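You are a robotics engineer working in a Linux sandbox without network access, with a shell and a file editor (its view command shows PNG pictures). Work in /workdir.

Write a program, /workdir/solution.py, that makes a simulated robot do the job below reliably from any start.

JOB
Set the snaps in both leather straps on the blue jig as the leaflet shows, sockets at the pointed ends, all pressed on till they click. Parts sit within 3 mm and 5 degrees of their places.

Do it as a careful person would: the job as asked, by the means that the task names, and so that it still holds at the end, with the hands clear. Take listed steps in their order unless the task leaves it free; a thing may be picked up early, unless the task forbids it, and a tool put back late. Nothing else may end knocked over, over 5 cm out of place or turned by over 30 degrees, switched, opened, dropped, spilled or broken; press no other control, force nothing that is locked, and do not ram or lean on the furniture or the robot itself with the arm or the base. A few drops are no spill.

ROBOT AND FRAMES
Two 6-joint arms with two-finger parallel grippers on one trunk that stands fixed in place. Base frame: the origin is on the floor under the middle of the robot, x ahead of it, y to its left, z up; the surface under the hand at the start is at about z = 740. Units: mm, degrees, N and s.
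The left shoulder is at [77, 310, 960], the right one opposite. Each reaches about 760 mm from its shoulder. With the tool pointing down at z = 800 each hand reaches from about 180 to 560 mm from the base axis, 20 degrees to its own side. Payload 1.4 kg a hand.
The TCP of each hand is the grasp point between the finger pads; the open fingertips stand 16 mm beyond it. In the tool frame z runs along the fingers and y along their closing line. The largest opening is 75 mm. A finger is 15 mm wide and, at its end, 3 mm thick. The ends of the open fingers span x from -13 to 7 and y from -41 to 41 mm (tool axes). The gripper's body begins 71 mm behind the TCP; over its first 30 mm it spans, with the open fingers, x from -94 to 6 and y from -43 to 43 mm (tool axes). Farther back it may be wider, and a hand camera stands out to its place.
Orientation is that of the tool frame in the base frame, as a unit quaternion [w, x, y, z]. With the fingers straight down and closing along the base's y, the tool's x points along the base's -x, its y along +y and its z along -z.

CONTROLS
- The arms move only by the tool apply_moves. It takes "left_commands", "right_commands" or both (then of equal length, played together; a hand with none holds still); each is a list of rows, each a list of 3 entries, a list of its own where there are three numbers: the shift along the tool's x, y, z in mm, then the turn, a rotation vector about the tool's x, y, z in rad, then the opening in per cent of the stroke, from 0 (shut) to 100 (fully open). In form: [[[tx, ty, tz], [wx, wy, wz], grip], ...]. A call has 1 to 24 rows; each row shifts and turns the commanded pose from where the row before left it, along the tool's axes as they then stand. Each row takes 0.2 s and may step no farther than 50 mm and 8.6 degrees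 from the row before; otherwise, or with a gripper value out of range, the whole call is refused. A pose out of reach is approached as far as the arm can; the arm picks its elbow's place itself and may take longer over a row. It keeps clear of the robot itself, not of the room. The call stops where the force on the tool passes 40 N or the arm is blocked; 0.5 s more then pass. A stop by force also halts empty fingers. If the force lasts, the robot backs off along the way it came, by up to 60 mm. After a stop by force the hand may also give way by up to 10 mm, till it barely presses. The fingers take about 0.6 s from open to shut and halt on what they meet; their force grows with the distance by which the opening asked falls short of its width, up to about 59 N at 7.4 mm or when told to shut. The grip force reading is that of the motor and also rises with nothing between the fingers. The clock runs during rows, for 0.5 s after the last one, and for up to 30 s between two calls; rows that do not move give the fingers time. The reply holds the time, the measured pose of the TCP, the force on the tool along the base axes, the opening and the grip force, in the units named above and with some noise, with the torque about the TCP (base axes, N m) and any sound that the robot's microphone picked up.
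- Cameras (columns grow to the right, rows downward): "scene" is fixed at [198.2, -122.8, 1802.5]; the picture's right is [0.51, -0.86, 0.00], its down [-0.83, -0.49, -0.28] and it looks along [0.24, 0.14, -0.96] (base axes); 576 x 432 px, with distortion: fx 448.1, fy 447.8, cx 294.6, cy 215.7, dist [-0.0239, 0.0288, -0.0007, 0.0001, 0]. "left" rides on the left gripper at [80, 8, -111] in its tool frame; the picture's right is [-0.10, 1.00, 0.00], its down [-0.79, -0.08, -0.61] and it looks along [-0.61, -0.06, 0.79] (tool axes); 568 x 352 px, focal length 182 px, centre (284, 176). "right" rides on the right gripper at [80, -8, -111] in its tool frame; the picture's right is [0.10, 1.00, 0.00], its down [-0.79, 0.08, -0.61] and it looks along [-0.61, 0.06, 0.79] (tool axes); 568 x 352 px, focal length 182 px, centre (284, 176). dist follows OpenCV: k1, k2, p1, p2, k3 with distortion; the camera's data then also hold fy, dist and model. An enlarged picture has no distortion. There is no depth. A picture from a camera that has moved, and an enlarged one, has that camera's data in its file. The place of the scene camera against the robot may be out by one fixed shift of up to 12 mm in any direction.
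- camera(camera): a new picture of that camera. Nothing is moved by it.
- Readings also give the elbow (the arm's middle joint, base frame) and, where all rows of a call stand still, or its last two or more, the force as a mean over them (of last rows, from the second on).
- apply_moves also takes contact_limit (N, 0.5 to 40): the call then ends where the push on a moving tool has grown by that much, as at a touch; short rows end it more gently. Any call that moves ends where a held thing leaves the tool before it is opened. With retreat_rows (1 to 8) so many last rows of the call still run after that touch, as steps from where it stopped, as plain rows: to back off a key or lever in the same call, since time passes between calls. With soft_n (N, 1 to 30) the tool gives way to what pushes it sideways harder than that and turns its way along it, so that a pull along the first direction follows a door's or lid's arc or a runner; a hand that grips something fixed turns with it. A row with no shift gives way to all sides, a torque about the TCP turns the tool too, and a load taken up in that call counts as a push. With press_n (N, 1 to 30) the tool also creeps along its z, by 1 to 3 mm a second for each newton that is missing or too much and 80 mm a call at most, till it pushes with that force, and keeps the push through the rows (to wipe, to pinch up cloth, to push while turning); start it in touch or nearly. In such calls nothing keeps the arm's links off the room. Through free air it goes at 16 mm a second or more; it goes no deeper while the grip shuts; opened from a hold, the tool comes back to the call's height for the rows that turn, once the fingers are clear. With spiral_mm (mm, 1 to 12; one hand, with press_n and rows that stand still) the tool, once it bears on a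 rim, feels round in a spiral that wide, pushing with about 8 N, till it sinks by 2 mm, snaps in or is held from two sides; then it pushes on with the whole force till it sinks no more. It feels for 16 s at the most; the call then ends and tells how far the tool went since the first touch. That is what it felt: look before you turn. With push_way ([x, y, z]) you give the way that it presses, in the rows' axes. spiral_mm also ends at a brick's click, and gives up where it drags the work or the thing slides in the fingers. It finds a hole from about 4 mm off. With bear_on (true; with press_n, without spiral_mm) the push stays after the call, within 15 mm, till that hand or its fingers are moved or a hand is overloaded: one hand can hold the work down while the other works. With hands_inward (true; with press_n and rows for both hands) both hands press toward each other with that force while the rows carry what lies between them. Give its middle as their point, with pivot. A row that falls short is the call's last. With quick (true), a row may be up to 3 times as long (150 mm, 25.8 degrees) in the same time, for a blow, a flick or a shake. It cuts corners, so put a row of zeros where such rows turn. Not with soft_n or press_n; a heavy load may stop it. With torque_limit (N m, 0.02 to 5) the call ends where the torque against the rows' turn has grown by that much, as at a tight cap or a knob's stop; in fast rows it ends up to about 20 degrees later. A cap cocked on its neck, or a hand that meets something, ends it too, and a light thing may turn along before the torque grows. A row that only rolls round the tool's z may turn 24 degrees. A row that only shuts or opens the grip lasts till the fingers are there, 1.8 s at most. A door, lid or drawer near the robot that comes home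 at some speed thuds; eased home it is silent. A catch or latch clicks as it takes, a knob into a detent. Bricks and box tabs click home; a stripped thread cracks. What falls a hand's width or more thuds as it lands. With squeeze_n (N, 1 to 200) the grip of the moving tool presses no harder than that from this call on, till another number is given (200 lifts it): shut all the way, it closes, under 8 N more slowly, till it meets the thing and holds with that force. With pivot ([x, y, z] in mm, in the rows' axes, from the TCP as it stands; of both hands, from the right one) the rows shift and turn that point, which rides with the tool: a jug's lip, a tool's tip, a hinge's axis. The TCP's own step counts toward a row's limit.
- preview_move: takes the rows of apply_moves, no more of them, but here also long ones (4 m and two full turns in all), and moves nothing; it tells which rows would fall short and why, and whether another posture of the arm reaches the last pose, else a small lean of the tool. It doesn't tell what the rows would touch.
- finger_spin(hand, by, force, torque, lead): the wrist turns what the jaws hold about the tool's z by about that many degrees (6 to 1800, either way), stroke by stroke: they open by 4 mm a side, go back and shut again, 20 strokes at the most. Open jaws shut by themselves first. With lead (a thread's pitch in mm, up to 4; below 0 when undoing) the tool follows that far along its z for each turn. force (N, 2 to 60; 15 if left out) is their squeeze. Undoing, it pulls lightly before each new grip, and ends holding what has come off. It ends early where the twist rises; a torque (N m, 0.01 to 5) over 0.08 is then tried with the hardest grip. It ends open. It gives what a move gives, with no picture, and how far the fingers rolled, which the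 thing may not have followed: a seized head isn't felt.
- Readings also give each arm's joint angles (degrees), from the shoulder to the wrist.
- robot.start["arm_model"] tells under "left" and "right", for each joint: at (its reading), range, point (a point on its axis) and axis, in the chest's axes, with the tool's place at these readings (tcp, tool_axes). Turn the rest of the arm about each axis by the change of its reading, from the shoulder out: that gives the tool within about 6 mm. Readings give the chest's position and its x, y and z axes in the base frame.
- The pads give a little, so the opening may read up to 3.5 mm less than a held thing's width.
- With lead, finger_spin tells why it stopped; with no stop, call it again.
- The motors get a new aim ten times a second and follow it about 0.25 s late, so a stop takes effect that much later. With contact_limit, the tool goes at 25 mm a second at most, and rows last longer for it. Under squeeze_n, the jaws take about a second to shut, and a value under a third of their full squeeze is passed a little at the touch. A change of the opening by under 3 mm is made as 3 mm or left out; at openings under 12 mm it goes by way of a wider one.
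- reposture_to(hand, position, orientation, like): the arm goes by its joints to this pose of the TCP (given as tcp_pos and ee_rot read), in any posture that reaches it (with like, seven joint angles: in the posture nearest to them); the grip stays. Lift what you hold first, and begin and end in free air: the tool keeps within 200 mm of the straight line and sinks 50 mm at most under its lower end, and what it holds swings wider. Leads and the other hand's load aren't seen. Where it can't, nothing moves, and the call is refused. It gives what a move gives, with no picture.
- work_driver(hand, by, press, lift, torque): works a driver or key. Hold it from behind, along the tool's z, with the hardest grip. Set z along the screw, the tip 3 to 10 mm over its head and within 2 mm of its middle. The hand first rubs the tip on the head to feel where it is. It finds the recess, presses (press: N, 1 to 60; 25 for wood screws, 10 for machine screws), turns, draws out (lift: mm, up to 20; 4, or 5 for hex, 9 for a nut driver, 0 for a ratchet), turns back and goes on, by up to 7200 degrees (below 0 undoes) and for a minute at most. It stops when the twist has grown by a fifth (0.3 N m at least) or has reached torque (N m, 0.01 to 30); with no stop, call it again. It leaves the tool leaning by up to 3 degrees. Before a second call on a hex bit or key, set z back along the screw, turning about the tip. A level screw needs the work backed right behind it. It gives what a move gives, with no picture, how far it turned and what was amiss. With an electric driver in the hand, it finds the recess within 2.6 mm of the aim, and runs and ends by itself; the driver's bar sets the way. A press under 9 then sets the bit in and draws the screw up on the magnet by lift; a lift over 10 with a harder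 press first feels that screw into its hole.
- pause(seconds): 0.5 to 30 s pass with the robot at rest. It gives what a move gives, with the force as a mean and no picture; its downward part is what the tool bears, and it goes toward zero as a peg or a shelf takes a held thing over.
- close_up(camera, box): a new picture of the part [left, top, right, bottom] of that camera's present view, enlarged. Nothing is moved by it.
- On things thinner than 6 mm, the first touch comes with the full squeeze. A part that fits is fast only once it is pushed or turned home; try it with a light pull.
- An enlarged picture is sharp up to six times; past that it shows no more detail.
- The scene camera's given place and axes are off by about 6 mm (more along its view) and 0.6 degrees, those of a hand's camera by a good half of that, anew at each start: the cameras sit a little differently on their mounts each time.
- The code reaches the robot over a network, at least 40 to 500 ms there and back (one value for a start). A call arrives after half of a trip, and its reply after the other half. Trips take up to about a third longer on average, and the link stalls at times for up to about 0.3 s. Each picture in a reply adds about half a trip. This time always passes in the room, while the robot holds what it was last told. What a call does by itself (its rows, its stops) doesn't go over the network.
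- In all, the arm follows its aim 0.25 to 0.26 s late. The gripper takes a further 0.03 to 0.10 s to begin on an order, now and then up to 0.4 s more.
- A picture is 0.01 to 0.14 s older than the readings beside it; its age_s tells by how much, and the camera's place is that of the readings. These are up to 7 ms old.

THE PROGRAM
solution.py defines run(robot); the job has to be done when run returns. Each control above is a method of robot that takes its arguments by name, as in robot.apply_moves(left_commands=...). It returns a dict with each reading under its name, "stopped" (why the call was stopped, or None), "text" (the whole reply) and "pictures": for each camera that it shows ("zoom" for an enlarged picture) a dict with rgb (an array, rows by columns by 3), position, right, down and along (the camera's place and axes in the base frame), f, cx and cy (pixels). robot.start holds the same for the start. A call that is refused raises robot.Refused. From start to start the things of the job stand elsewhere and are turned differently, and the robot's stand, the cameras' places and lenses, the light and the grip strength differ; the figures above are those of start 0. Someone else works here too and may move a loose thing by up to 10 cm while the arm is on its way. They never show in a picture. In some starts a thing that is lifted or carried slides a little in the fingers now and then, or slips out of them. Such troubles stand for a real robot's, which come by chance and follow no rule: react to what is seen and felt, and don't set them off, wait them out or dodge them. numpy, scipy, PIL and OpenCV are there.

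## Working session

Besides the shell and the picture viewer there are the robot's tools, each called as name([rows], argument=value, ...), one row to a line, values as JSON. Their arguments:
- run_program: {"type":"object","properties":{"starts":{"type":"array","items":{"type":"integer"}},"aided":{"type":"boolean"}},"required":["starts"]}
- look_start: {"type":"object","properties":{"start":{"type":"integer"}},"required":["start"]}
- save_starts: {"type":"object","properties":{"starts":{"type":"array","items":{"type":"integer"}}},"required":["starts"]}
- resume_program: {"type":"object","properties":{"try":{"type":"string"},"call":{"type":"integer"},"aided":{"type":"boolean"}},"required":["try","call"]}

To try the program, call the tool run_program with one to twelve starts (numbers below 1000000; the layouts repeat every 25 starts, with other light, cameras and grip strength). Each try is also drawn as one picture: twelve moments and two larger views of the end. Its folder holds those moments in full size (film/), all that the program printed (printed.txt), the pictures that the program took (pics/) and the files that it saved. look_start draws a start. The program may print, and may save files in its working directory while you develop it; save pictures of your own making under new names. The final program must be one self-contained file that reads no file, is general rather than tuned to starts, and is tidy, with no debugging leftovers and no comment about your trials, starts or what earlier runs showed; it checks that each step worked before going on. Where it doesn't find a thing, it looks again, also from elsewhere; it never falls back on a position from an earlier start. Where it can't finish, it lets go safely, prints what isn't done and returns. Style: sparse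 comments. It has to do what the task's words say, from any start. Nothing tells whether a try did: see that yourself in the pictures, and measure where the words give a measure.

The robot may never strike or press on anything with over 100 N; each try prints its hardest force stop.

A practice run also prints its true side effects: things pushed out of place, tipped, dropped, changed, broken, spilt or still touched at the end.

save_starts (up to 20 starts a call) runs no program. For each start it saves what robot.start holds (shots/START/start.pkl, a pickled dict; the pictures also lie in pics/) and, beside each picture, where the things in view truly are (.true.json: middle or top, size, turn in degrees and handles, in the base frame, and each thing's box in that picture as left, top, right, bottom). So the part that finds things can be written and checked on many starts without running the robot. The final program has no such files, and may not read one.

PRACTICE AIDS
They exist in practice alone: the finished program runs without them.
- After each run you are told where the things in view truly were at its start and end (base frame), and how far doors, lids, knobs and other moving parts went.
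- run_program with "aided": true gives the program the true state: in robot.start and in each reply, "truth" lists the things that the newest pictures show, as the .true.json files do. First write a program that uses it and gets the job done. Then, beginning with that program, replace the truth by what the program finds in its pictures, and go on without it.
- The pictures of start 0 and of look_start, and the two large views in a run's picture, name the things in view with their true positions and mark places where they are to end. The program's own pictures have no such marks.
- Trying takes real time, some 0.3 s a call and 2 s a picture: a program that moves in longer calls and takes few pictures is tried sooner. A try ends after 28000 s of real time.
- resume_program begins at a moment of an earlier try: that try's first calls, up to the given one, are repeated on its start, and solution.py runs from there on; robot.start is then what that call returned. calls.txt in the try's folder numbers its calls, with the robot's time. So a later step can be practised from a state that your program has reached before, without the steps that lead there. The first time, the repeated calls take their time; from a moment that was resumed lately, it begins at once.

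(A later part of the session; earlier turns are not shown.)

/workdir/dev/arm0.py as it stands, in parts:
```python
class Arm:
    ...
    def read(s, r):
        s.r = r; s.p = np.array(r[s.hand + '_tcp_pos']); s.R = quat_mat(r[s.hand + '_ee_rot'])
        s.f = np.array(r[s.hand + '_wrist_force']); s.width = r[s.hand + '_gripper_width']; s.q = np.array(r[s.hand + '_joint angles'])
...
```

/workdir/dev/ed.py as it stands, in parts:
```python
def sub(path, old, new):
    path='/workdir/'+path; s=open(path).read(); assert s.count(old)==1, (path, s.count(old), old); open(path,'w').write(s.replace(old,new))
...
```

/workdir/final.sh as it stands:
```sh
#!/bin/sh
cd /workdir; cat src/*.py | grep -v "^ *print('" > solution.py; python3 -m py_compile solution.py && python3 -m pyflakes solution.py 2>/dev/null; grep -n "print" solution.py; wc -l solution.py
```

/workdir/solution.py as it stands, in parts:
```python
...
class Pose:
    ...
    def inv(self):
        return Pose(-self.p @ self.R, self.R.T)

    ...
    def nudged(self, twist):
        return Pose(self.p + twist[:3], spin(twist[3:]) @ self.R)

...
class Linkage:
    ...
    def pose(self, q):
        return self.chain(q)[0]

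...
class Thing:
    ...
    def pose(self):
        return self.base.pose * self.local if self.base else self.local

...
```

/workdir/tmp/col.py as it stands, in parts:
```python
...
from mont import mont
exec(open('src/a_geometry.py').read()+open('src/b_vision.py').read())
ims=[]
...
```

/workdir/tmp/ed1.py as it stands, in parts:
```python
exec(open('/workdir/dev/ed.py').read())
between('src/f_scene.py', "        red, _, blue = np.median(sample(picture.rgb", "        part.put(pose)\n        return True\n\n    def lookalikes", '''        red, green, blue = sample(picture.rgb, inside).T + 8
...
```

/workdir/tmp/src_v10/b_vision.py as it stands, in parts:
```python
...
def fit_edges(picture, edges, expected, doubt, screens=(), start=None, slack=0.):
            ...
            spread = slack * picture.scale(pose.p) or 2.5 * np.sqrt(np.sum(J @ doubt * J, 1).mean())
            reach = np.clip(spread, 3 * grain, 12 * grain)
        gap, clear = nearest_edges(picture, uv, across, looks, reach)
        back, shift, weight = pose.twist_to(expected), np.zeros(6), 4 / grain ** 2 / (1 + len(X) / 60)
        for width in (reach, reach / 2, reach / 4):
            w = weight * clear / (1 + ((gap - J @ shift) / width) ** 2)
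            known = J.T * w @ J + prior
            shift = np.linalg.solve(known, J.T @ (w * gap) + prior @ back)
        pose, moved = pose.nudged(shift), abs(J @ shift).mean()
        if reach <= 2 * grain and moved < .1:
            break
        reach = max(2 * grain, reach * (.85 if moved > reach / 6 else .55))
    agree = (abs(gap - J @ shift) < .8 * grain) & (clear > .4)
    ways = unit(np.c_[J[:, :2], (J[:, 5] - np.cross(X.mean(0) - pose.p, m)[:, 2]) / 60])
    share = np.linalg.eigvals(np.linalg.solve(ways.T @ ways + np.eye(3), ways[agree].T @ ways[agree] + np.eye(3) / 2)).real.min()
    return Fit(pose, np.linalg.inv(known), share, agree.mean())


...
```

```bash
cd /workdir && sed -n 1400,1870p solution.py
```

```text
            raise Trouble(f'the {part.name} is out of reach')
        return ranked(plans)[0]

    def feel_table(self, arm, part, tool):
        """Touches the table on either side of a loose part to learn its level, by which the camera tells its distance."""
        scene, opening = self.scene, max(arm.grip, ACROSS.wide)
        above = lambda pose: pose(skin(opening))[:, 2].min() - part.corners[:, 2].min()
        touch = tool() + -above(tool()) * UP
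        if scene.floor(part.pose.p)[2] == TABLE and scene.obstacles(part).clearance(touch(skin(opening))) > 3:
            arm.grip = opening
            arm.settle(arm.over(touch, 7), 1.5)
            arm.dip(15)
            if above(arm.pose) < 3.5:
                part.put(part.pose + (above(arm.pose) + .4) * UP)
            arm.shift(8 * UP)

    def pick(self, arm, part, grip, tool):
        scene, base = self.scene, part.base
        self.misses.append(tool().R)
        arm.grip = grip.wide
        self.hover(arm, base, lambda: tool() + 40 * UP)
        follow = lambda reach=9: scene.update(scene.close_up(arm, part.pose.p), part, reach)
        follow(5 if base else 9)
        self.close_in(arm, base, lambda: tool() + 14 * UP, 2.5)
        if scene.measure(scene.close_up(arm, part.pose.p), part, *((0, 0) if base else (2.5, 3))) < .45:
            part.lose()
            raise Setback(f'the {part.name} does not stand as it did')
        if not base and grip is not ACROSS:
            self.feel_table(arm, part, tool)
            follow()
        for lift in (0, 1.2, 2.4):
            if grip is ACROSS:
                self.close_in(arm, None, lambda: arm.over(tool(), 6), 1.3, follow, slack=2)
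                arm.dip(arm.pose.p[2] - tool().p[2] + 2)
            else:
                self.close_in(arm, base, lambda: tool() + lift * UP, (1.4, 1.4, 1), None if base else follow)
            arm.set_grip(0, squeeze_n=grip.squeeze)
            shut = arm.opening
            if abs(shut - grip.shut) < 2 or grip is ACROSS and shut > 2:
                break
            arm.set_grip(grip.wide)
            if shut < grip.shut or lift > 2:
                part.lose()
                raise Setback(f'the {part.name} does not sit in the fingers')
        if base:
            scene.look(arm, base)
        axis, closing = part.pose.R[:, 2], arm.pose.R[:, 1]
        arm.hold(part, part.pose.turned(unit(np.cross(closing, axis)), np.degrees(np.arcsin(axis @ closing)), part.pose(grip.height * UP)))
        follow(6)
        arm.shift(14 * UP, pace=.4)
        self.misses.clear()

    def release(self, arm, pose, base):
        part, arm.load = arm.load, None
        part.put(pose, base)
        arm.set_grip(max(arm.opening, GRIPS[part.shape].shut) + 11)
        arm.shift(20 * UP)

    def landing(self, arm, seat):
        """The hand's pose in which its part, as upright as can be, touches a free place of the table in reach of the hand for its seat."""
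        part, jig, obstacles, points = arm.load, self.scene.jig, self.scene.obstacles(), skin(arm.opening + 11)
        setter, spots = self.nearest(jig.pose(seat)), []
        for spot in vec(*product(range(250, 561, 20), range(-300, 301, 25), [TABLE])):
            free = obstacles.clearance([spot + 5 * UP])
            if free > 20 and lean_for(setter, part.shape, spot, jig.pose(seat)) < np.inf:
                spots.append((min(free, 45) - norm(spot - jig.pose.p) / 8 - max(setter.distance(spot) - 400, 0) / 6, spot))
        for lean in sorted(LEANS, key=lambda lean: tipped(attitude(0, lean) @ part.local.R)):
            for turn, spot in product((0, 45, -45, 90, -90), ranked(spots)):
                tool = part.shape.resting(attitude(arm.outward(spot) + turn, lean) @ part.local.R, spot) * part.local.inv
                lift = max(TABLE - tool(points)[:, 2].min(), 0)
                if lift < 4 and min(arm.room(tool), arm.room(tool + 50 * UP)) > 10 and obstacles.clearance(tool(points)) > 12:
                    return tool + lift * UP
        raise Trouble(f'there is no place to set the {part.name} down')

    def put_down(self, arm, seat):
        part, goal = arm.load, self.landing(arm, seat)
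        self.hover(arm, None, lambda: goal + 45 * UP)
        self.close_in(arm, None, lambda: arm.over(goal, 7), 3, deg=1.5)
        arm.dip(12)
        self.release(arm, part.pose, None)
        part.lose()

    def can_set(self, arm, seat):
        """Whether the part is held so that this hand can set it."""
        foot = self.scene.jig.pose(seat)
        tool = place_pose(arm, foot)
        lean = np.degrees(np.arctan2(tool.R[:, 2] @ heading(arm.outward(foot)), -tool.R[2, 2]))
        return 0 < lean < 43 and arm.room(tool) > 2 and tool(FINGERTIPS)[:, 2].min() > foot[2]

    def land(self, arm, seat, stray, height):
        """Lets the part down through the mouth of its pocket or post, aiming for this height over the seat; gives the seat as seen."""
        scene, jig, part = self.scene, self.scene.jig, arm.load
        target = Thing(MOUTH if part.shape is CAP else POST, jig.pose * Pose(seat), jig)
        lead = about(2, arm.outward(target.pose.p)) @ stray + (GRIPS[part.shape].mouth - .6) * UP

        def closer():
            picture = scene.close_up(arm, part.pose.p - 6 * UP)
            scene.measure(picture, part, 1.5 if part.shape is CAP else 0, 1.5)
            if not self.can_set(arm, seat):
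                raise Setback(f'the {part.name} has turned in the fingers')
            (score, pose), = scene.match(picture, target, [jig.pose * Pose(seat)], 4)
            if score > .2:
                target.put(pose, jig)

        self.close_in(arm, jig, lambda: arm.over(place_pose(arm, target.pose.p + lead), 9), .5, closer, slack=1.5)
        arm.dip(part.pose.p[2] - target.pose.p[2] - height)
        return target.local.p

    def offset(self, arm, seat):
        """Where the part is seen to be from its seat."""
        scene, part = self.scene, arm.load
        self.check(arm, scene.jig)
        scene.measure(scene.close_up(arm, part.pose.p), part, 0, 2)
        off = scene.jig.pose.inv(part.pose.p) - seat
        return off

    def in_pocket(self, cap, seat):
        jig = self.scene.jig
        off = jig.pose.inv(cap.pose.p) - seat
        if norm(off[:2]) > 2 or off[2] > 1.5 or tipped(cap.pose.R) > 7:
            return False
        cap.put(jig.pose * Pose(seat), jig)
        return True

    def seat_cap(self, arm, seat):
        scene, cap = self.scene, arm.load
        for tries, stray in enumerate(STRAYS):
            off = self.offset(arm, self.land(arm, seat, stray, -5))
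            if off[2] < 1.8 + .2 * tries and norm(off[:2]) < 3:
                break
            arm.shift((12 - off[2]) * UP)
        else:
            raise Setback(f'the {cap.name} misses its pocket')
        self.release(arm, scene.jig.pose * Pose(seat), None)
        cap.lose()
        self.check(arm, scene.jig)
        ground = scene.jig.pose(seat)
        if not (scene.identify([scene.close_up(arm, ground)], cap, ground, 5, (0, 15)) and self.in_pocket(cap, seat)):
            raise Setback(f'the {cap.name} does not lie in its pocket')

    def press(self, arm, seat):
        """Pushes harder and harder till the part clicks; the post holds it, and a push along the fingers spares the wrist."""
        top, foot = arm.load, self.scene.jig.pose(seat)
        rest, outward = arm.joints_for(arm.pose + (foot - top.pose.p)), heading(arm.outward(foot))
        way = outward * np.clip(arm.pose.R[:, 2] @ outward - .17, 0, .27) - UP
        arm.push(rest, np.outer((5, 8, 11), -UP))
        for force in (18, 24, 29, 33):
            if not arm.clicks:
                arm.push(rest, np.outer(8 + (force - 8) * vec(.3, .6, .85, 1, 1, 1, 1, .6, .3, 0), way))

    def perched(self, arm, post, lenience=0.):
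        """Whether the part has missed its post. On the post's tip its height is known, and with it its distance from the camera."""
        jig, top, off = self.scene.jig, arm.load, self.offset(arm, post)
        sight = unit(top.pose.p - (arm.pose * arm.mount).p) @ jig.pose.R
        on_axis = off[2] - sight[2] * (off[:2] @ sight[:2]) / (sight[:2] @ sight[:2])
        if norm(off[:2]) < 5 and np.clip(on_axis, off[2] - .5, off[2] + .5) < 3.7 + lenience:
            return False
        if norm(off[:2]) < 7:
            top.put(top.pose + jig.pose.R @ sight * np.clip(.7 * (POST_HEIGHT - .4 - off[2]) / sight[2], -3, 3), arm)
        return True

    def seat_top(self, arm, seat):
        jig, top = self.scene.jig, arm.load
        for tries, stray in enumerate(STRAYS):
            arm.clicks = 0
            post = self.land(arm, seat, stray, 1.5)
            height = lambda: jig.pose.inv(top.pose.p)[2] - post[2]
            if height() > POST_HEIGHT:
                arm.push(arm.joints, np.outer((1.5, 3, 3, 3, 2, 2), -UP))
            if height() < POST_HEIGHT + .3:
                arm.rock(height())
            threaded = arm.clicks or not self.perched(arm, post, .1 * tries)
            if threaded:
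                self.press(arm, post)
            arm.relax()
            if arm.clicks:
                return self.release(arm, jig.pose * Pose(post), jig)
            if threaded:
                self.perched(arm, post, -.5)
            arm.shift((jig.pose(post)[2] + 15 - top.pose.p[2]) * UP, pace=.4)
        raise Setback(f'the {top.name} has not clicked')

    def set_part(self, part, seat):
        jig, reason, failures = self.scene.jig, f'the {part.name} does not get to stand upright', 0
        for _ in range(16):
            try:
                if part.astray:
                    self.find_part(part)
                    if part.shape is CAP and self.in_pocket(part, seat):
                        return
                if part.base is jig:
                    return
                if part.base not in self.arms:
                    failures = 0
                    self.fetch(part, seat)
                elif failures > 1 or not self.can_set(part.base, seat):
                    self.put_down(part.base, seat)
                else:
                    arm = part.base
                    self.hover(arm, jig, lambda: place_pose(arm, jig.pose(seat) + 40 * UP))
                    (self.seat_cap if part.shape is CAP else self.seat_top)(arm, seat)
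            except Setback as setback:
                reason, failures = setback, failures + 1
        raise Trouble(reason)


# ---------------------------------------------------------------- the straps

PINCH_OPENING, EDGE_OPENING, TIGHT_OPENING = 24., 52., 41.
# A way to hold a strap: the tool's pose in the strap's frame, and how the strap is tipped when it is set down.
Hold = namedtuple('Hold', 'arm tool opening tilt')


def pinch(along, flip, lean, cant):
    """In a strap's frame, on its rails: the open hand with one finger under the near edge and one above."""
    R = attitude(flip, lean, cant * np.cos(np.radians(flip)))
    up = R[:, 1] * np.sign(R[2, 1])
    lowest = min((R @ [x, 0, 16])[2] for x in (-5, 7)) - up[2] * (PINCH_OPENING / 2 + 3)
    p = vec(along - (R @ [0, 0, 10])[0], 0, 3 - RAILS - LEATHER - lowest)
    p[1] = ((vec(along, -16, -LEATHER) - p) @ up + PINCH_OPENING / 2 - 2) / up[1]
    return Pose(p, R)


def edge_grip(along, flip, lean):
    """In a strap's frame, on the table: the fingertips on either side of it."""
    R = attitude(flip, lean)
    return Pose(vec(along, 0, -LEATHER) - R @ [6 * np.sign(lean), 0, 16], R)


class Layer(Setter):
    def pinches(self, strap):
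        obstacles, points, plans = self.scene.obstacles(strap), skin(PINCH_OPENING), []
        for along, flip, lean, cant in product((-95, -40, -20, 0, 20, 35, 88), (0, 180), range(-20, 31, 10), (45, 50, 55)):
            tool = pinch(along, flip, lean, cant)
            for arm in self.arms:
                room = arm.linkage.room(strap.pose * tool)
                if room > 5:
                    merit = min(room / 3, obstacles.clearance((strap.pose * tool)(points)), 7) - abs(along) / 100 - abs(lean) / 50
                    plans.append((merit, Hold(arm, tool, PINCH_OPENING, cant - 90)))
        return ranked(plans)

    def edge_holds(self, place, tilts=(0, -4, 4, -8, 8)):
        """Holds by the edges in which a hand reaches a place, best first."""
        plans = []
        for along, flip, lean, tilt in product((-64, -20, 0, 15, 64), (0, 180), range(-20, 36, 5), tilts):
            tool = edge_grip(along, flip, lean)
            for arm in self.arms:
                pose = place * Pose(15 * UP, about(0, tilt)) * tool
                room, stretch = arm.linkage.room(pose), arm.linkage.solve(pose)[1]
                if room > 5:
                    cost = abs(along + 10 * np.cos(np.radians(flip))) / 30 + abs(lean - 8) / 12 + abs(tilt) / 4
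                    plans.append((min(room, 15) / 3 + min(stretch, 50) / 9 - cost, Hold(arm, tool, EDGE_OPENING, tilt)))
        return ranked(plans)

    def possible(self, hold, place, obstacles, room=12, gap=15):
        tool = place * hold.tool
        return min(hold.arm.linkage.room(tool + lift * UP) for lift in (0, 50)) > room and obstacles.clearance(tool(skin(hold.opening))) > gap

    def stopover(self, strap, firsts, seconds):
        """One of the first holds and a free place on the table to which it brings the strap for one of the second."""
        obstacles, body = self.scene.obstacles(strap), vec(*product(np.linspace(-125, 108, 16), (-16, 16), [0]))
        places = [flat((x, y, TABLE + LEATHER), yaw) for x, y, yaw in product(range(240, 481, 20), range(-280, 281, 35), range(0, 360, 15))]
        places = [place for place in places if place(body)[:, 0].min() > 215 and obstacles.clearance(place(body)) > 28]
        for first, second in product(firsts[:40:4], seconds[:24:4]):
            holds = first._replace(tool=first.tool + RAILS * UP * (first.opening == PINCH_OPENING)), second
            for place in ranked((min(hold.arm.linkage.room(place * hold.tool + 25 * UP) for hold in holds), place) for place in places)[:30]:
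                if all(self.possible(hold, place, obstacles) for hold in holds):
                    return first, place
        raise Trouble(f'there is no way to bring the {strap.name} to the jig')

    def plan(self, strap, seat):
        """How to take a strap from where it lies, and where to set it down for another hold if that one does not serve."""
        scene = self.scene
        obstacles, layings = scene.obstacles(strap), self.edge_holds(scene.jig.pose * seat)
        if norm(strap.pose.p - scene.rack([0, 32, 0])) < 110 and strap.pose(STRAP_ENDS)[:, 2].min() > TABLE + RAILS:
            return self.stopover(strap, self.pinches(strap), layings)

        def usable(holds):
            opened = (hold._replace(opening=opening) for opening in (EDGE_OPENING, TIGHT_OPENING) for hold in holds)
            return (hold for hold in opened if self.possible(hold, strap.pose + 4 * UP, obstacles, 6, 1))

        for hold in usable(layings):
            return hold, None
        return self.stopover(strap, list(usable(self.edge_holds(strap.pose, [0]))), layings)

    def find_strap(self, strap):
        scene, last = self.scene, strap.pose.p
        for shift, vantage in [*product([0], VANTAGES), *product(120 * vec(*map(heading, range(0, 360, 90))), VANTAGES[1:2])]:
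            ground = scene.floor(last + shift)
            arm = self.handy(ground)
            self.overlook(arm, ground, *vantage)
            if scene.retrieve(arm, scene.look(arm), strap):
                return
        raise Trouble(f'the {strap.name} is lost')

    def take_from_rails(self, strap, hold):
        arm = hold.arm
        arm.grip = PINCH_OPENING
        _, back, down = -about(0, hold.tilt).T
        goal = lambda standoff=0: strap.pose * (hold.tool + (back + down / 4) * standoff)
        self.hover(arm, strap, lambda: goal(40) + 35 * UP)
        for standoff in (32, 16):
            self.close_in(arm, strap, lambda: goal(standoff), 2, deg=2)
        self.close_in(arm, strap, goal, 1.5, deg=2)
        arm.grip = 0
        arm.send([arm.aim + k * (8 * UP - 2 * strap.pose.R[:, 1]) for k in (.3, .6, 1, 1.3, 1.6)], squeeze_n=200)
        arm.set_grip(0)
        if not 1.2 < arm.opening < 6:
            arm.set_grip(PINCH_OPENING)
            arm.shift(strap.pose.R @ back * 30)
            raise Setback(f'the {strap.name} is not between the fingers')
        edge = hold.tool.p + back * ((vec(0, -16, -LEATHER / 2) - hold.tool.p) @ back)
        arm.hold(strap, arm.pose * hold.tool.inv * Pose((0, *edge[1:]), about(0, hold.tilt)) * Pose((0, 16, LEATHER / 2)))
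        arm.rise(arm.pose.p[2] + 30)

    def take_by_edges(self, strap, hold):
        scene, arm = self.scene, hold.arm
        arm.grip = hold.opening
        goal = lambda: strap.pose * hold.tool
        self.hover(arm, strap, lambda: goal() + 70 * UP)
        self.close_in(arm, strap, lambda: goal() + 25 * UP, 3, deg=1.5)
        self.close_in(arm, strap, lambda: arm.over(goal(), 6), 1.5, deg=.8, slack=2)
        arm.dip(10)
        self.check(arm, strap)
        arm.set_grip(0, squeeze_n=200)
        if abs(arm.opening - 30.5) > 3:
            arm.set_grip(hold.opening)
            raise Setback(f'the {strap.name} is not between the fingers')
        scene.look(arm, strap)
        arm.hold(strap, strap.pose)
        arm.shift(14 * UP, pace=.4)
        arm.rise(arm.pose.p[2] + 30)
        scene.fit_held(arm, arm.picture())

    def put_on_table(self, hold, place):
        arm, strap = hold.arm, hold.arm.load
        pinched, far = hold.opening == PINCH_OPENING, Pose((0, 16, -LEATHER))
        goal = place * far * Pose(R=about(0, hold.tilt)) * far.inv * strap.local.inv
        arm.rise(CARRY + 15)
        self.hover(arm, None, lambda: goal + 55 * UP)
        arm.settle(arm.over(goal, 12), 4, deg=(4, 1.5, 3))
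        arm.dip(20)
        arm.load = None
        strap.put(place)
        strap.lose()
        arm.set_grip(16 if pinched else hold.opening)
        away = -place.R[:, 1] * pinched
        arm.send([arm.aim + (away * d + h * UP) for d, h in ((8, 6), (16, 11), (24, 16), (32, 22), (40, 32), (45, 60))])

    def slide(self, arm):
        """How far along the jig the posts in a strap are seen from their expected places; its ends may be out of view."""
        scene, jig = self.scene, self.scene.jig
        for strap in (strap for strap in scene.straps.values() if strap.base is jig):
            foot = min((strap.pose([x, 0, 0]) for x in HOLES), key=lambda foot: norm(foot - arm.pose([45, 0, 16])))
            post = Thing(POST, Pose(foot))
            (score, pose), = scene.match(scene.close_up(arm, foot), post, [post.pose], 4)
            if score > .2:
                return (pose.p - foot) @ jig.pose.R[:, 0]
        return 0.

    def lay(self, hold, seat):
        scene, jig, arm, strap = self.scene, self.scene.jig, hold.arm, hold.arm.load
        target = Thing(strap.shape, jig.pose * seat, jig)
        goal = lambda height: target.pose * Pose((POST_HEIGHT + LEATHER + height) * UP, about(0, hold.tilt)) * strap.local.inv
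        heights = lambda: target.pose.inv(strap.pose(STRAP_ENDS))[:, 2]
        closer = lambda: target.put(jig.pose * (seat + (self.slide(arm), 0, 0)), jig)
        scene.fit_held(arm, self.hover(arm, jig, lambda: goal(45)))
        self.close_in(arm, jig, lambda: goal(18), 2.5, deg=(2, 1, 1))
        for stray in STRAYS:
            lead = about(2, arm.outward(arm.pose.p)) @ (1.3 * stray - (.6, 0, 0))
            self.close_in(arm, jig, lambda: arm.over(goal(0) + lead, 6), .65, closer, deg=(2, .7, .4), slack=2)
            arm.dip(heights().mean() - 4)
            arm.rock(heights().mean())
            self.check(arm, jig)
            if heights().max() < 7.5:
                break
            arm.shift((16 - heights().min()) * UP)
        else:
            raise Setback(f'the {strap.name} misses its posts')
        arm.load = None
        strap.put(jig.pose * seat, jig)
        arm.set_grip(40)
        arm.shift(25 * UP)
        if not self.lies_on(arm, strap):
            strap.lose()
            raise Setback(f'the {strap.name} does not lie on its posts')

    def lies_on(self, arm, strap):
        """Whether the strap is seen where it is taken to lie on the jig."""
        for vantage in (None, *VANTAGES[:4]):
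            if vantage:
                self.overlook(arm, strap.pose.p, *vantage)
            picture = self.scene.look(arm, self.scene.jig)
            if picture:
                fit = fit_edges(picture, strap.shape.edges, strap.pose, spread((3, 3, .3), (.1, .1, 1)))
                if fit.bulk > .6 and norm(fit.pose(STRAP_ENDS) - strap.pose(STRAP_ENDS), axis=1).max() < 3:
                    return True
        return False

    def set_strap(self, strap, seat):
        scene, reason, failures = self.scene, f'the {strap.name} does not get to the jig', 0
        for _ in range(14):
            try:
                if strap.astray:
                    self.find_strap(strap)
                    if norm((scene.jig.pose * seat).inv(strap.pose(STRAP_ENDS)) - STRAP_ENDS, axis=1).max() < 3:
                        scene.belief.forget(strap)
                        return strap.put(scene.jig.pose * seat, scene.jig)
                if strap.base is None:
                    hold, place = self.plan(strap, seat)
                    (self.take_from_rails if hold.opening == PINCH_OPENING else self.take_by_edges)(strap, hold)
                    failures = 0
                elif failures > 1 and not place:
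                    hold, place = self.stopover(strap, [hold._replace(tilt=0)], self.edge_holds(scene.jig.pose * seat))
                if not place:
                    return self.lay(hold, seat)
                self.put_on_table(hold, place)
            except Setback as setback:
                reason, failures = setback, failures + 1
        raise Trouble(reason)


# ---------------------------------------------------------------- the job

class Job(Layer):
    def steps(self):
        """What the leaflet shows, in its order."""
        caps = [(metal, CAP, (x, y, -POCKET_DEPTH)) for metal, y in ROWS.items() for x in HOLES]
        straps = [(metal, STRAPS[metal], (0, y, STRAP_TOP)) for metal, y in ROWS.items()]
        tops = [(metal, SOCKET if x < 0 else STUD, (x, y, STRAP_TOP)) for metal, y in ROWS.items() for x in HOLES]
        return caps + straps + tops

    def do(self, metal, shape, seat):
        scene, seat = self.scene, vec(*seat)
        for arm in self.arms:
            arm.linkage.shunned.clear()
        if shape is STRAPS[metal]:
            return self.set_strap(scene.straps[metal], Pose(seat))
        spare = [part for part in scene.parts if part.metal == metal and part.shape is shape and part.base is not scene.jig]
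        self.set_part(min(spare, key=lambda part: norm(part.pose.p - scene.jig.pose(seat))), seat)

    def leave(self):
        """Sets down whatever the hand still holds and takes it away."""
        arm = self.active
        if arm and arm.load:
            gap = min(X[2] - self.scene.floor(X)[2] for X in (*arm.load.corners, *arm.pose(FINGERTIPS)))
            arm.load = None
            arm.shift(-max(gap - 4, 0) * UP)
            arm.dip(6)
            arm.set_grip(arm.opening + 12)
        if arm:
            self.park(arm)


def run(robot):
    job = Job(robot)
    steps = job.steps()
    try:
        job.survey()
        while steps:
            job.do(*steps[0])
            del steps[0]
    except Exception as trouble:
        names = (shape.name if isinstance(shape, Slab) else f'{metal} {shape.name}' for metal, shape, _ in steps)
        print(f'Stopped, as {trouble}. Not set:', ', '.join(names))
    job.leave()
```

```bash
cd /workdir && grep -n -A6 "def offset" src/h_parts.py && grep -n -B1 -A1 "print('" src/*.py | head -120
```

```text
222:    def offset(self, arm, seat):
223-        """Where the part is seen to be from its seat."""
224-        scene, part = self.scene, arm.load
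225-        self.check(arm, scene.jig)
226-        scene.measure(scene.close_up(arm, part.pose.p), part, 0, 2)
227-        off = scene.jig.pose.inv(part.pose.p) - seat
228-        print(' SEEN', part.name, arm.hand, about(2, -arm.outward(arm.pose.p)) @ scene.jig.pose.R @ off, 'lean %.0f' % tipped(-arm.pose.R))
src/f_scene.py-182-        metal = np.mean(alike * sample(picture.without(hidden), inside, cv2.INTER_NEAREST))
src/f_scene.py:183:        print(' identify %.2f %.2f %.2f' % (score, bulk, metal), pose.p, '%.0f' % tipped(pose.R))
src/f_scene.py-184-        if score + bulk < .8 or metal < .5:
--
src/f_scene.py-199-        while spots:
src/f_scene.py:200:            print(' glimpse', spots[0])
src/f_scene.py-201-            uv = picture.pixel(spots[0])
--
src/f_scene.py-216-        best = max(fits, key=lambda fit: fit.share + fit.bulk, default=None)
src/f_scene.py:217:        print(' retrieve', best and (best.share, best.bulk, best.pose(STRAP_ENDS).ravel(), tipped(best.pose.R)))
src/f_scene.py-218-        if not best or best.share < .45:
--
src/h_parts.py-81-        arm, *way = self.way_across(part)
src/h_parts.py:82:        print('across', arm.hand, way, tipped(part.pose.R))
src/h_parts.py-83-        self.pick(arm, part, ACROSS, lambda: cross_grip(part, *way))
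--
src/h_parts.py-115-            arm.dip(15)
src/h_parts.py:116:            print(' table', above(arm.pose), part.corners[:, 2].min())
src/h_parts.py-117-            if above(arm.pose) < 3.5:
--
src/h_parts.py-122-        scene, base = self.scene, part.base
src/h_parts.py:123:        print('pick', part.name, arm.hand, tipped(-tool().R))
src/h_parts.py-124-        self.misses.append(tool().R)
--
src/h_parts.py-141-                self.close_in(arm, base, lambda: tool() + lift * UP, (1.4, 1.4, 1), None if base else follow)
src/h_parts.py:142:            print(' at', arm.pose.p - tool().p)
src/h_parts.py-143-            arm.set_grip(0, squeeze_n=grip.squeeze)
src/h_parts.py:144:            print(' shut', arm.opening)
src/h_parts.py-145-            shut = arm.opening
--
src/h_parts.py-156-        follow(6)
src/h_parts.py:157:        print(' held', part.local.p)
src/h_parts.py-158-        arm.shift(14 * UP, pace=.4)
--
src/h_parts.py-179-                if lift < 4 and min(arm.room(tool), arm.room(tool + 50 * UP)) > 10 and obstacles.clearance(tool(points)) > 12:
src/h_parts.py:180:                    print('landing', spot, turn, lean, lift, tipped(tool.R @ part.local.R))
src/h_parts.py-181-                    return tool + lift * UP
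--
src/h_parts.py-188-        arm.dip(12)
src/h_parts.py:189:        print(' on table', arm.pose.p - goal.p)
src/h_parts.py-190-        self.release(arm, part.pose, None)
--
src/h_parts.py-211-            (score, pose), = scene.match(picture, target, [jig.pose * Pose(seat)], 4)
src/h_parts.py:212:            print(' target', score, jig.pose.inv(pose.p) - seat)
src/h_parts.py-213-            if score > .2:
--
src/h_parts.py-216-        self.close_in(arm, jig, lambda: arm.over(place_pose(arm, target.pose.p + lead), 9), .5, closer, slack=1.5)
src/h_parts.py:217:        print(' over', jig.pose.inv(part.pose.p) - target.local.p)
src/h_parts.py-218-        arm.dip(part.pose.p[2] - target.pose.p[2] - height)
src/h_parts.py:219:        print(' down', jig.pose.inv(part.pose.p) - target.local.p)
src/h_parts.py-220-        return target.local.p
--
src/h_parts.py-227-        off = scene.jig.pose.inv(part.pose.p) - seat
src/h_parts.py:228:        print(' SEEN', part.name, arm.hand, about(2, -arm.outward(arm.pose.p)) @ scene.jig.pose.R @ off, 'lean %.0f' % tipped(-arm.pose.R))
src/h_parts.py-229-        return off
--
src/h_parts.py-233-        off = jig.pose.inv(cap.pose.p) - seat
src/h_parts.py:234:        print(' lies', off, tipped(cap.pose.R))
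src/h_parts.py-235-        if norm(off[:2]) > 2 or off[2] > 1.5 or tipped(cap.pose.R) > 7:
--
src/h_parts.py-264-                arm.push(rest, np.outer(8 + (force - 8) * vec(.3, .6, .85, 1, 1, 1, 1, .6, .3, 0), way))
src/h_parts.py:265:                print('  press', force, arm.clicks, top.pose.p - foot)
src/h_parts.py-266-
--
src/h_parts.py-271-        on_axis = off[2] - sight[2] * (off[:2] @ sight[:2]) / (sight[:2] @ sight[:2])
src/h_parts.py:272:        print(' on axis %.1f' % on_axis)
src/h_parts.py-273-        if norm(off[:2]) < 5 and np.clip(on_axis, off[2] - .5, off[2] + .5) < 3.7 + lenience:
--
src/h_parts.py-286-                arm.push(arm.joints, np.outer((1.5, 3, 3, 3, 2, 2), -UP))
src/h_parts.py:287:                print(' borne', height())
src/h_parts.py-288-            if height() < POST_HEIGHT + .3:
--
src/h_parts.py-320-            except Setback as setback:
src/h_parts.py:321:                print('SETBACK', setback)
src/h_parts.py-322-                reason, failures = setback, failures + 1
--
src/i_straps.py-100-        self.close_in(arm, strap, goal, 1.5, deg=2)
src/i_straps.py:101:        print('pinch at', arm.pose.p - goal().p, np.degrees(goal().twist_to(arm.pose)[3:]))
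src/i_straps.py-102-        arm.grip = 0
--
src/i_straps.py-104-        arm.set_grip(0)
src/i_straps.py:105:        print('pinched', arm.opening)
src/i_straps.py-106-        if not 1.2 < arm.opening < 6:
--
src/i_straps.py-122-        self.check(arm, strap)
src/i_straps.py:123:        print('edge at', strap.pose.inv(arm.pose.p) - hold.tool.p, np.degrees(goal().twist_to(arm.pose)[3:]))
src/i_straps.py-124-        arm.set_grip(0, squeeze_n=200)
--
src/i_straps.py-141-        arm.dip(20)
src/i_straps.py:142:        print('on table', arm.pose.p - goal.p)
src/i_straps.py-143-        arm.load = None
--
src/i_straps.py-156-            (score, pose), = scene.match(scene.close_up(arm, foot), post, [post.pose], 4)
src/i_straps.py:157:            print(' slide', score, (pose.p - foot) @ jig.pose.R)
src/i_straps.py-158-            if score > .2:
--
src/i_straps.py-172-            self.close_in(arm, jig, lambda: arm.over(goal(0) + lead, 6), .65, closer, deg=(2, .7, .4), slack=2)
src/i_straps.py:173:            print(' strap over', target.pose.inv(strap.pose(STRAP_ENDS)).ravel())
src/i_straps.py-174-            arm.dip(heights().mean() - 4)
src/i_straps.py:175:            print(' strap dipped', target.pose.inv(strap.pose(STRAP_ENDS)).ravel())
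src/i_straps.py-176-            arm.rock(heights().mean())
src/i_straps.py-177-            self.check(arm, jig)
src/i_straps.py:178:            print(' STRAP down', target.pose.inv(strap.pose(STRAP_ENDS)).ravel())
src/i_straps.py-179-            if heights().max() < 7.5:
--
src/i_straps.py-199-                fit = fit_edges(picture, strap.shape.edges, strap.pose, spread((3, 3, .3), (.1, .1, 1)))
src/i_straps.py:200:                print('LIES', fit.share, fit.bulk, ((strap.pose.inv * fit.pose)(STRAP_ENDS) - STRAP_ENDS).ravel())
src/i_straps.py-201-                if fit.bulk > .6 and norm(fit.pose(STRAP_ENDS) - strap.pose(STRAP_ENDS), axis=1).max() < 3:
--
src/i_straps.py-215-                    hold, place = self.plan(strap, seat)
src/i_straps.py:216:                    print('plan', hold.arm.hand, hold.opening, hold.tilt, hold.tool.p, place and (place.p, place.yaw))
src/i_straps.py-217-                    (self.take_from_rails if hold.opening == PINCH_OPENING else self.take_by_edges)(strap, hold)
--
src/i_straps.py-224-            except Setback as setback:
src/i_straps.py:225:                print('SETBACK', setback)
src/i_straps.py-226-                reason, failures = setback, failures + 1
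```

```bash
cd /workdir && python3 - <<'E'
exec(open('/workdir/dev/ed.py').read())
import re
s=open('src/h_parts.py').read()
s=re.sub(r"        off = scene.jig.pose.inv\(part.pose.p\) - seat\n        print\(' SEEN'.*\n        return off\n", "        return scene.jig.pose.inv(part.pose.p) - seat\n", s)
open('src/h_parts.py','w').write(s)
sub('src/b_vision.py',"pose, moved = pose.nudged(shift), abs(J @ shift).mean()","pose, step = pose.nudged(shift), abs(J @ shift).mean()")
sub('src/b_vision.py',"and moved < .1:","and step < .1:")
sub('src/b_vision.py',"if moved > reach / 6","if step > reach / 6")
E
./final.sh; grep -n "moved" solution.py; grep -n "open(\|import os\|pickle\|truth" solution.py; cp -r src tmp/src_v11; cp solution.py tmp/final_v11.py
```

```text
1863:        print(f'Stopped, as {trouble}. Not set:', ', '.join(names))
1864 solution.py
263:def moved(edges, pose):
958:        return np.vstack([JIG.edges, *(moved(FILLED_POCKET if any(norm(cap - at) < 9 for cap in caps) else POCKET, Pose(at)) for at in POCKETS)])
```

run_program(starts=[20,21,22,23,24], aided=false)

```text
start 20: the program ran to its end; ended at 1244 s after 887 calls; force stops 0; side effects: none; picture: runs/045_start20/film.png
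truly, at the start (base frame, mm): snap jig middle [456.0, -55.0, 751.0], turned -69.0 degrees; brass snap cap middle [508.0, 323.0, 767.0], turned -122.0 degrees; brass snap cap middle [481.0, 281.0, 767.0], turned -122.0 degrees; brass snap cap middle [455.0, 238.0, 767.0], turned -122.0 degrees; brass snap cap middle [429.0, 196.0, 767.0], turned -122.0 degrees; brown leather strap middle [613.0, -50.0, 756.0], turned -83.0 degrees; nickel snap cap middle [534.0, -254.0, 767.0], turned -94.0 degrees; nickel snap cap middle [531.0, -304.0, 767.0], turned -94.0 degrees; nickel snap cap middle [528.0, -354.0, 767.0], turned -94.0 degrees; nickel snap cap middle [525.0, -404.0, 767.0], turned -94.0 degrees; black leather strap middle [676.0, -42.0, 756.0], turned -83.0 degrees; brass snap socket middle [499.0, 211.0, 763.0], turned -122.0 degrees; brass snap socket middle [552.0, 296.0, 763.0], turned -122.0 degrees; brass snap stud middle [473.0, 168.0, 764.0], turned -122.0 degrees; brass snap stud middle [526.0, 253.0, 764.0], turned -122.0 degrees; nickel snap socket middle [580.0, -357.0, 763.0], turned -94.0 degrees
truly, at the end (base frame, mm): snap jig middle [456.0, -55.0, 751.0], turned -69.0 degrees; brown leather strap middle [476.0, -38.0, 758.0], turned -68.0 degrees; nickel snap cap middle [444.0, -106.0, 759.0], turned -56.0 degrees; nickel snap cap middle [459.0, -144.0, 759.0], turned -55.0 degrees; black leather strap middle [425.0, -57.0, 758.0], turned -69.0 degrees; brass snap socket middle [448.0, 33.0, 764.0], turned -146.0 degrees; brass snap socket middle [463.0, -6.0, 764.0], turned -153.0 degrees; brass snap stud middle [494.0, -86.0, 764.0], turned -149.0 degrees; brass snap stud middle [510.0, -126.0, 764.0], turned -157.0 degrees; nickel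 snap socket middle [413.0, -25.0, 764.0], turned -49.0 degrees; nickel snap socket middle [397.0, 14.0, 764.0], turned -61.0 degrees; nickel snap stud middle [459.0, -144.0, 764.0], turned -50.0 degrees; nickel snap stud middle [444.0, -106.0, 764.0], turned -67.0 degrees; brass parts board middle [490.0, 246.0, 752.0], turned -122.0 degrees; nickel parts board middle [555.0, -330.0, 752.0], turned -93.0 degrees

start 21: the program ran to its end; ended at 1214 s after 774 calls; force stops 0; side effects: none; picture: runs/045_start21/film.png
truly, at the start (base frame, mm): snap jig middle [474.0, -100.0, 751.0], turned -1.0 degrees; brass snap cap middle [596.0, 202.0, 767.0], turned -125.0 degrees; brass snap cap middle [567.0, 161.0, 767.0], turned -125.0 degrees; brass snap cap middle [539.0, 120.0, 767.0], turned -125.0 degrees; brass snap cap middle [510.0, 79.0, 767.0], turned -125.0 degrees; brown leather strap middle [671.0, -130.0, 756.0], turned -89.0 degrees; nickel snap cap middle [470.0, -270.0, 767.0], turned -98.0 degrees; nickel snap cap middle [464.0, -319.0, 767.0], turned -98.0 degrees; nickel snap cap middle [457.0, -369.0, 767.0], turned -98.0 degrees; nickel snap cap middle [450.0, -419.0, 767.0], turned -98.0 degrees; black leather strap middle [735.0, -129.0, 756.0], turned -89.0 degrees; brass snap socket middle [581.0, 90.0, 763.0], turned -125.0 degrees; brass snap socket middle [638.0, 172.0, 763.0], turned -125.0 degrees; brass snap stud middle [553.0, 49.0, 764.0], turned -125.0 degrees; brass snap stud middle [610.0, 131.0, 764.0], turned -125.0 degrees; nickel snap socket middle [508.0, -376.0, 763.0], turned -98.0 degrees
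truly, at the end (base frame, mm): snap jig middle [474.0, -100.0, 751.0], turned -1.0 degrees; brown leather strap middle [466.0, -76.0, 758.0], turned -1.0 degrees; nickel snap cap middle [431.0, -130.0, 759.0], turned -76.0 degrees; nickel snap cap middle [517.0, -130.0, 759.0], turned -76.0 degrees; nickel snap cap middle [559.0, -131.0, 759.0], turned -67.0 degrees; black leather strap middle [466.0, -130.0, 758.0], turned -1.0 degrees; brass snap socket middle [389.0, -75.0, 764.0], turned -159.0 degrees; brass snap socket middle [431.0, -76.0, 764.0], turned -156.0 degrees; brass snap stud middle [518.0, -76.0, 764.0], turned -132.0 degrees; brass snap stud middle [560.0, -78.0, 764.0], turned -149.0 degrees; nickel snap socket middle [431.0, -130.0, 764.0], turned -64.0 degrees; nickel snap socket middle [389.0, -129.0, 764.0], turned -75.0 degrees; nickel snap stud middle [559.0, -131.0, 764.0], turned -52.0 degrees; nickel snap stud middle [517.0, -130.0, 764.0], turned -75.0 degrees; nickel parts board middle [486.0, -348.0, 752.0], turned -98.0 degrees; brass parts board middle [574.0, 126.0, 752.0], turned -124.0 degrees

start 22: the program ran to its end; ended at 1344 s after 905 calls; force stops 0; side effects: none; picture: runs/045_start22/film.png
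truly, at the start (base frame, mm): snap jig middle [448.0, -189.0, 751.0], turned 180.0 degrees; brass snap cap middle [569.0, 262.0, 767.0], turned -125.0 degrees; brass snap cap middle [541.0, 221.0, 767.0], turned -125.0 degrees; brass snap cap middle [513.0, 180.0, 767.0], turned -125.0 degrees; brass snap cap middle [484.0, 138.0, 767.0], turned -125.0 degrees; brown leather strap middle [626.0, -96.0, 756.0], turned -90.0 degrees; nickel snap cap middle [509.0, -302.0, 767.0], turned -100.0 degrees; nickel snap cap middle [501.0, -351.0, 767.0], turned -100.0 degrees; nickel snap cap middle [492.0, -400.0, 767.0], turned -100.0 degrees; nickel snap cap middle [484.0, -450.0, 767.0], turned -100.0 degrees; black leather strap middle [690.0, -96.0, 756.0], turned -90.0 degrees; brass snap socket middle [555.0, 150.0, 763.0], turned -125.0 degrees; brass snap socket middle [612.0, 232.0, 763.0], turned -125.0 degrees; brass snap stud middle [527.0, 109.0, 764.0], turned -125.0 degrees; brass snap stud middle [584.0, 191.0, 764.0], turned -125.0 degrees; nickel snap socket middle [544.0, -409.0, 763.0], turned -100.0 degrees
truly, at the end (base frame, mm): snap jig middle [448.0, -189.0, 751.0], turned 180.0 degrees; brass snap cap middle [364.0, -213.0, 759.0], turned 163.0 degrees; brown leather strap middle [457.0, -213.0, 758.0], turned 180.0 degrees; nickel snap cap middle [533.0, -159.0, 759.0], turned -79.0 degrees; nickel snap cap middle [491.0, -159.0, 759.0], turned -77.0 degrees; nickel snap cap middle [405.0, -158.0, 759.0], turned -67.0 degrees; nickel snap cap middle [363.0, -159.0, 759.0], turned -59.0 degrees; black leather strap middle [457.0, -159.0, 758.0], turned 180.0 degrees; brass snap socket middle [533.0, -214.0, 764.0], turned 170.0 degrees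; brass snap socket middle [491.0, -214.0, 764.0], turned 171.0 degrees; brass snap stud middle [405.0, -213.0, 764.0], turned -168.0 degrees; brass snap stud middle [364.0, -213.0, 764.0], turned -173.0 degrees; nickel snap socket middle [491.0, -159.0, 764.0], turned -67.0 degrees; nickel snap socket middle [533.0, -159.0, 764.0], turned -82.0 degrees; nickel snap stud middle [363.0, -159.0, 764.0], turned -53.0 degrees; nickel snap stud middle [405.0, -158.0, 764.0], turned -69.0 degrees

start 23: the program ran to its end; ended at 1284 s after 895 calls; force stops 0; side effects: none; picture: runs/045_start23/film.png
truly, at the start (base frame, mm): snap jig middle [427.0, -136.0, 751.0], turned -5.0 degrees; brass snap cap middle [510.0, 188.0, 767.0], turned -82.0 degrees; brass snap cap middle [517.0, 138.0, 767.0], turned -82.0 degrees; brass snap cap middle [524.0, 89.0, 767.0], turned -82.0 degrees; brass snap cap middle [531.0, 39.0, 767.0], turned -82.0 degrees; brown leather strap middle [619.0, -154.0, 756.0], turned -92.0 degrees; nickel snap cap middle [455.0, -357.0, 767.0], turned -58.0 degrees; nickel snap cap middle [481.0, -399.0, 767.0], turned -58.0 degrees; nickel snap cap middle [508.0, -442.0, 767.0], turned -58.0 degrees; nickel snap cap middle [534.0, -484.0, 767.0], turned -58.0 degrees; black leather strap middle [682.0, -157.0, 756.0], turned -92.0 degrees; brass snap socket middle [576.0, 96.0, 763.0], turned -82.0 degrees; brass snap socket middle [562.0, 195.0, 763.0], turned -82.0 degrees; brass snap stud middle [583.0, 47.0, 764.0], turned -82.0 degrees; brass snap stud middle [569.0, 146.0, 764.0], turned -82.0 degrees; nickel snap socket middle [552.0, -414.0, 763.0], turned -58.0 degrees
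truly, at the end (base frame, mm): snap jig middle [427.0, -136.0, 751.0], turned -5.0 degrees; brass snap cap middle [387.0, -108.0, 759.0], turned -111.0 degrees; brown leather strap middle [421.0, -111.0, 758.0], turned -5.0 degrees; nickel snap cap middle [382.0, -162.0, 759.0], turned -21.0 degrees; nickel snap cap middle [467.0, -170.0, 759.0], turned -23.0 degrees; nickel snap cap middle [510.0, -174.0, 759.0], turned -22.0 degrees; black leather strap middle [416.0, -165.0, 758.0], turned -5.0 degrees; brass snap socket middle [345.0, -104.0, 764.0], turned -120.0 degrees; brass snap socket middle [387.0, -108.0, 764.0], turned -119.0 degrees; brass snap stud middle [473.0, -116.0, 764.0], turned -110.0 degrees; brass snap stud middle [515.0, -121.0, 764.0], turned -110.0 degrees; nickel snap socket middle [382.0, -162.0, 764.0], turned -21.0 degrees; nickel snap socket middle [340.0, -159.0, 764.0], turned -27.0 degrees; nickel snap stud middle [510.0, -174.0, 764.0], turned -24.0 degrees; nickel snap stud middle [467.0, -170.0, 764.0], turned -37.0 degrees; nickel parts board middle [516.0, -407.0, 752.0], turned -58.0 degrees

start 24: the program ran to its end; ended at 1220 s after 819 calls; force stops 0; side effects: none; picture: runs/045_start24/film.png
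truly, at the start (base frame, mm): snap jig middle [449.0, -51.0, 751.0], turned 89.0 degrees; brass snap cap middle [529.0, 324.0, 767.0], turned -96.0 degrees; brass snap cap middle [524.0, 275.0, 767.0], turned -96.0 degrees; brass snap cap middle [519.0, 225.0, 767.0], turned -96.0 degrees; brass snap cap middle [514.0, 175.0, 767.0], turned -96.0 degrees; brown leather strap middle [619.0, -122.0, 756.0], turned -76.0 degrees; nickel snap cap middle [462.0, -282.0, 767.0], turned -100.0 degrees; nickel snap cap middle [454.0, -331.0, 767.0], turned -100.0 degrees; nickel snap cap middle [445.0, -381.0, 767.0], turned -100.0 degrees; nickel snap cap middle [437.0, -430.0, 767.0], turned -100.0 degrees; black leather strap middle [681.0, -107.0, 756.0], turned -76.0 degrees; brass snap socket middle [571.0, 220.0, 763.0], turned -96.0 degrees; brass snap socket middle [580.0, 319.0, 763.0], turned -96.0 degrees; brass snap stud middle [566.0, 170.0, 764.0], turned -96.0 degrees; brass snap stud middle [576.0, 270.0, 764.0], turned -96.0 degrees; nickel snap socket middle [497.0, -389.0, 763.0], turned -100.0 degrees
truly, at the end (base frame, mm): snap jig middle [449.0, -51.0, 751.0], turned 89.0 degrees; brass snap cap middle [428.0, 34.0, 759.0], turned -137.0 degrees; brown leather strap middle [425.0, -59.0, 758.0], turned 89.0 degrees; nickel snap cap middle [480.0, -8.0, 759.0], turned -52.0 degrees; nickel snap cap middle [482.0, 34.0, 759.0], turned -46.0 degrees; black leather strap middle [479.0, -60.0, 758.0], turned 89.0 degrees; brass snap socket middle [423.0, -136.0, 764.0], turned -137.0 degrees; brass snap socket middle [425.0, -94.0, 764.0], turned -157.0 degrees; brass snap stud middle [426.0, -8.0, 764.0], turned -109.0 degrees; brass snap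 stud middle [428.0, 34.0, 764.0], turned -129.0 degrees; nickel snap socket middle [478.0, -95.0, 764.0], turned -61.0 degrees; nickel snap socket middle [477.0, -137.0, 764.0], turned -91.0 degrees; nickel snap stud middle [482.0, 34.0, 764.0], turned -41.0 degrees; nickel snap stud middle [480.0, -8.0, 764.0], turned -75.0 degrees; nickel parts board middle [475.0, -360.0, 752.0], turned -100.0 degrees; brass parts board middle [547.0, 247.0, 752.0], turned -96.0 degrees
```

```bash
cd /workdir && for s in 20 21 22 23 24; do echo "== $s"; cat runs/045_start$s/printed.txt | head; ls runs/045_start$s; done; tail -3 runs/045_start20/calls.txt | cut -c1-400
```

```text
== 20
calls.txt
film
film.png
pics
printed.txt
solution.py
== 21
calls.txt
film
film.png
pics
printed.txt
solution.py
== 22
calls.txt
film
film.png
pics
printed.txt
solution.py
== 23
calls.txt
film
film.png
pics
printed.txt
solution.py
== 24
calls.txt
film
film.png
pics
printed.txt
solution.py
885 1239.4 s apply_moves
886 1241.8 s apply_moves
887 1244.3 s apply_moves
```

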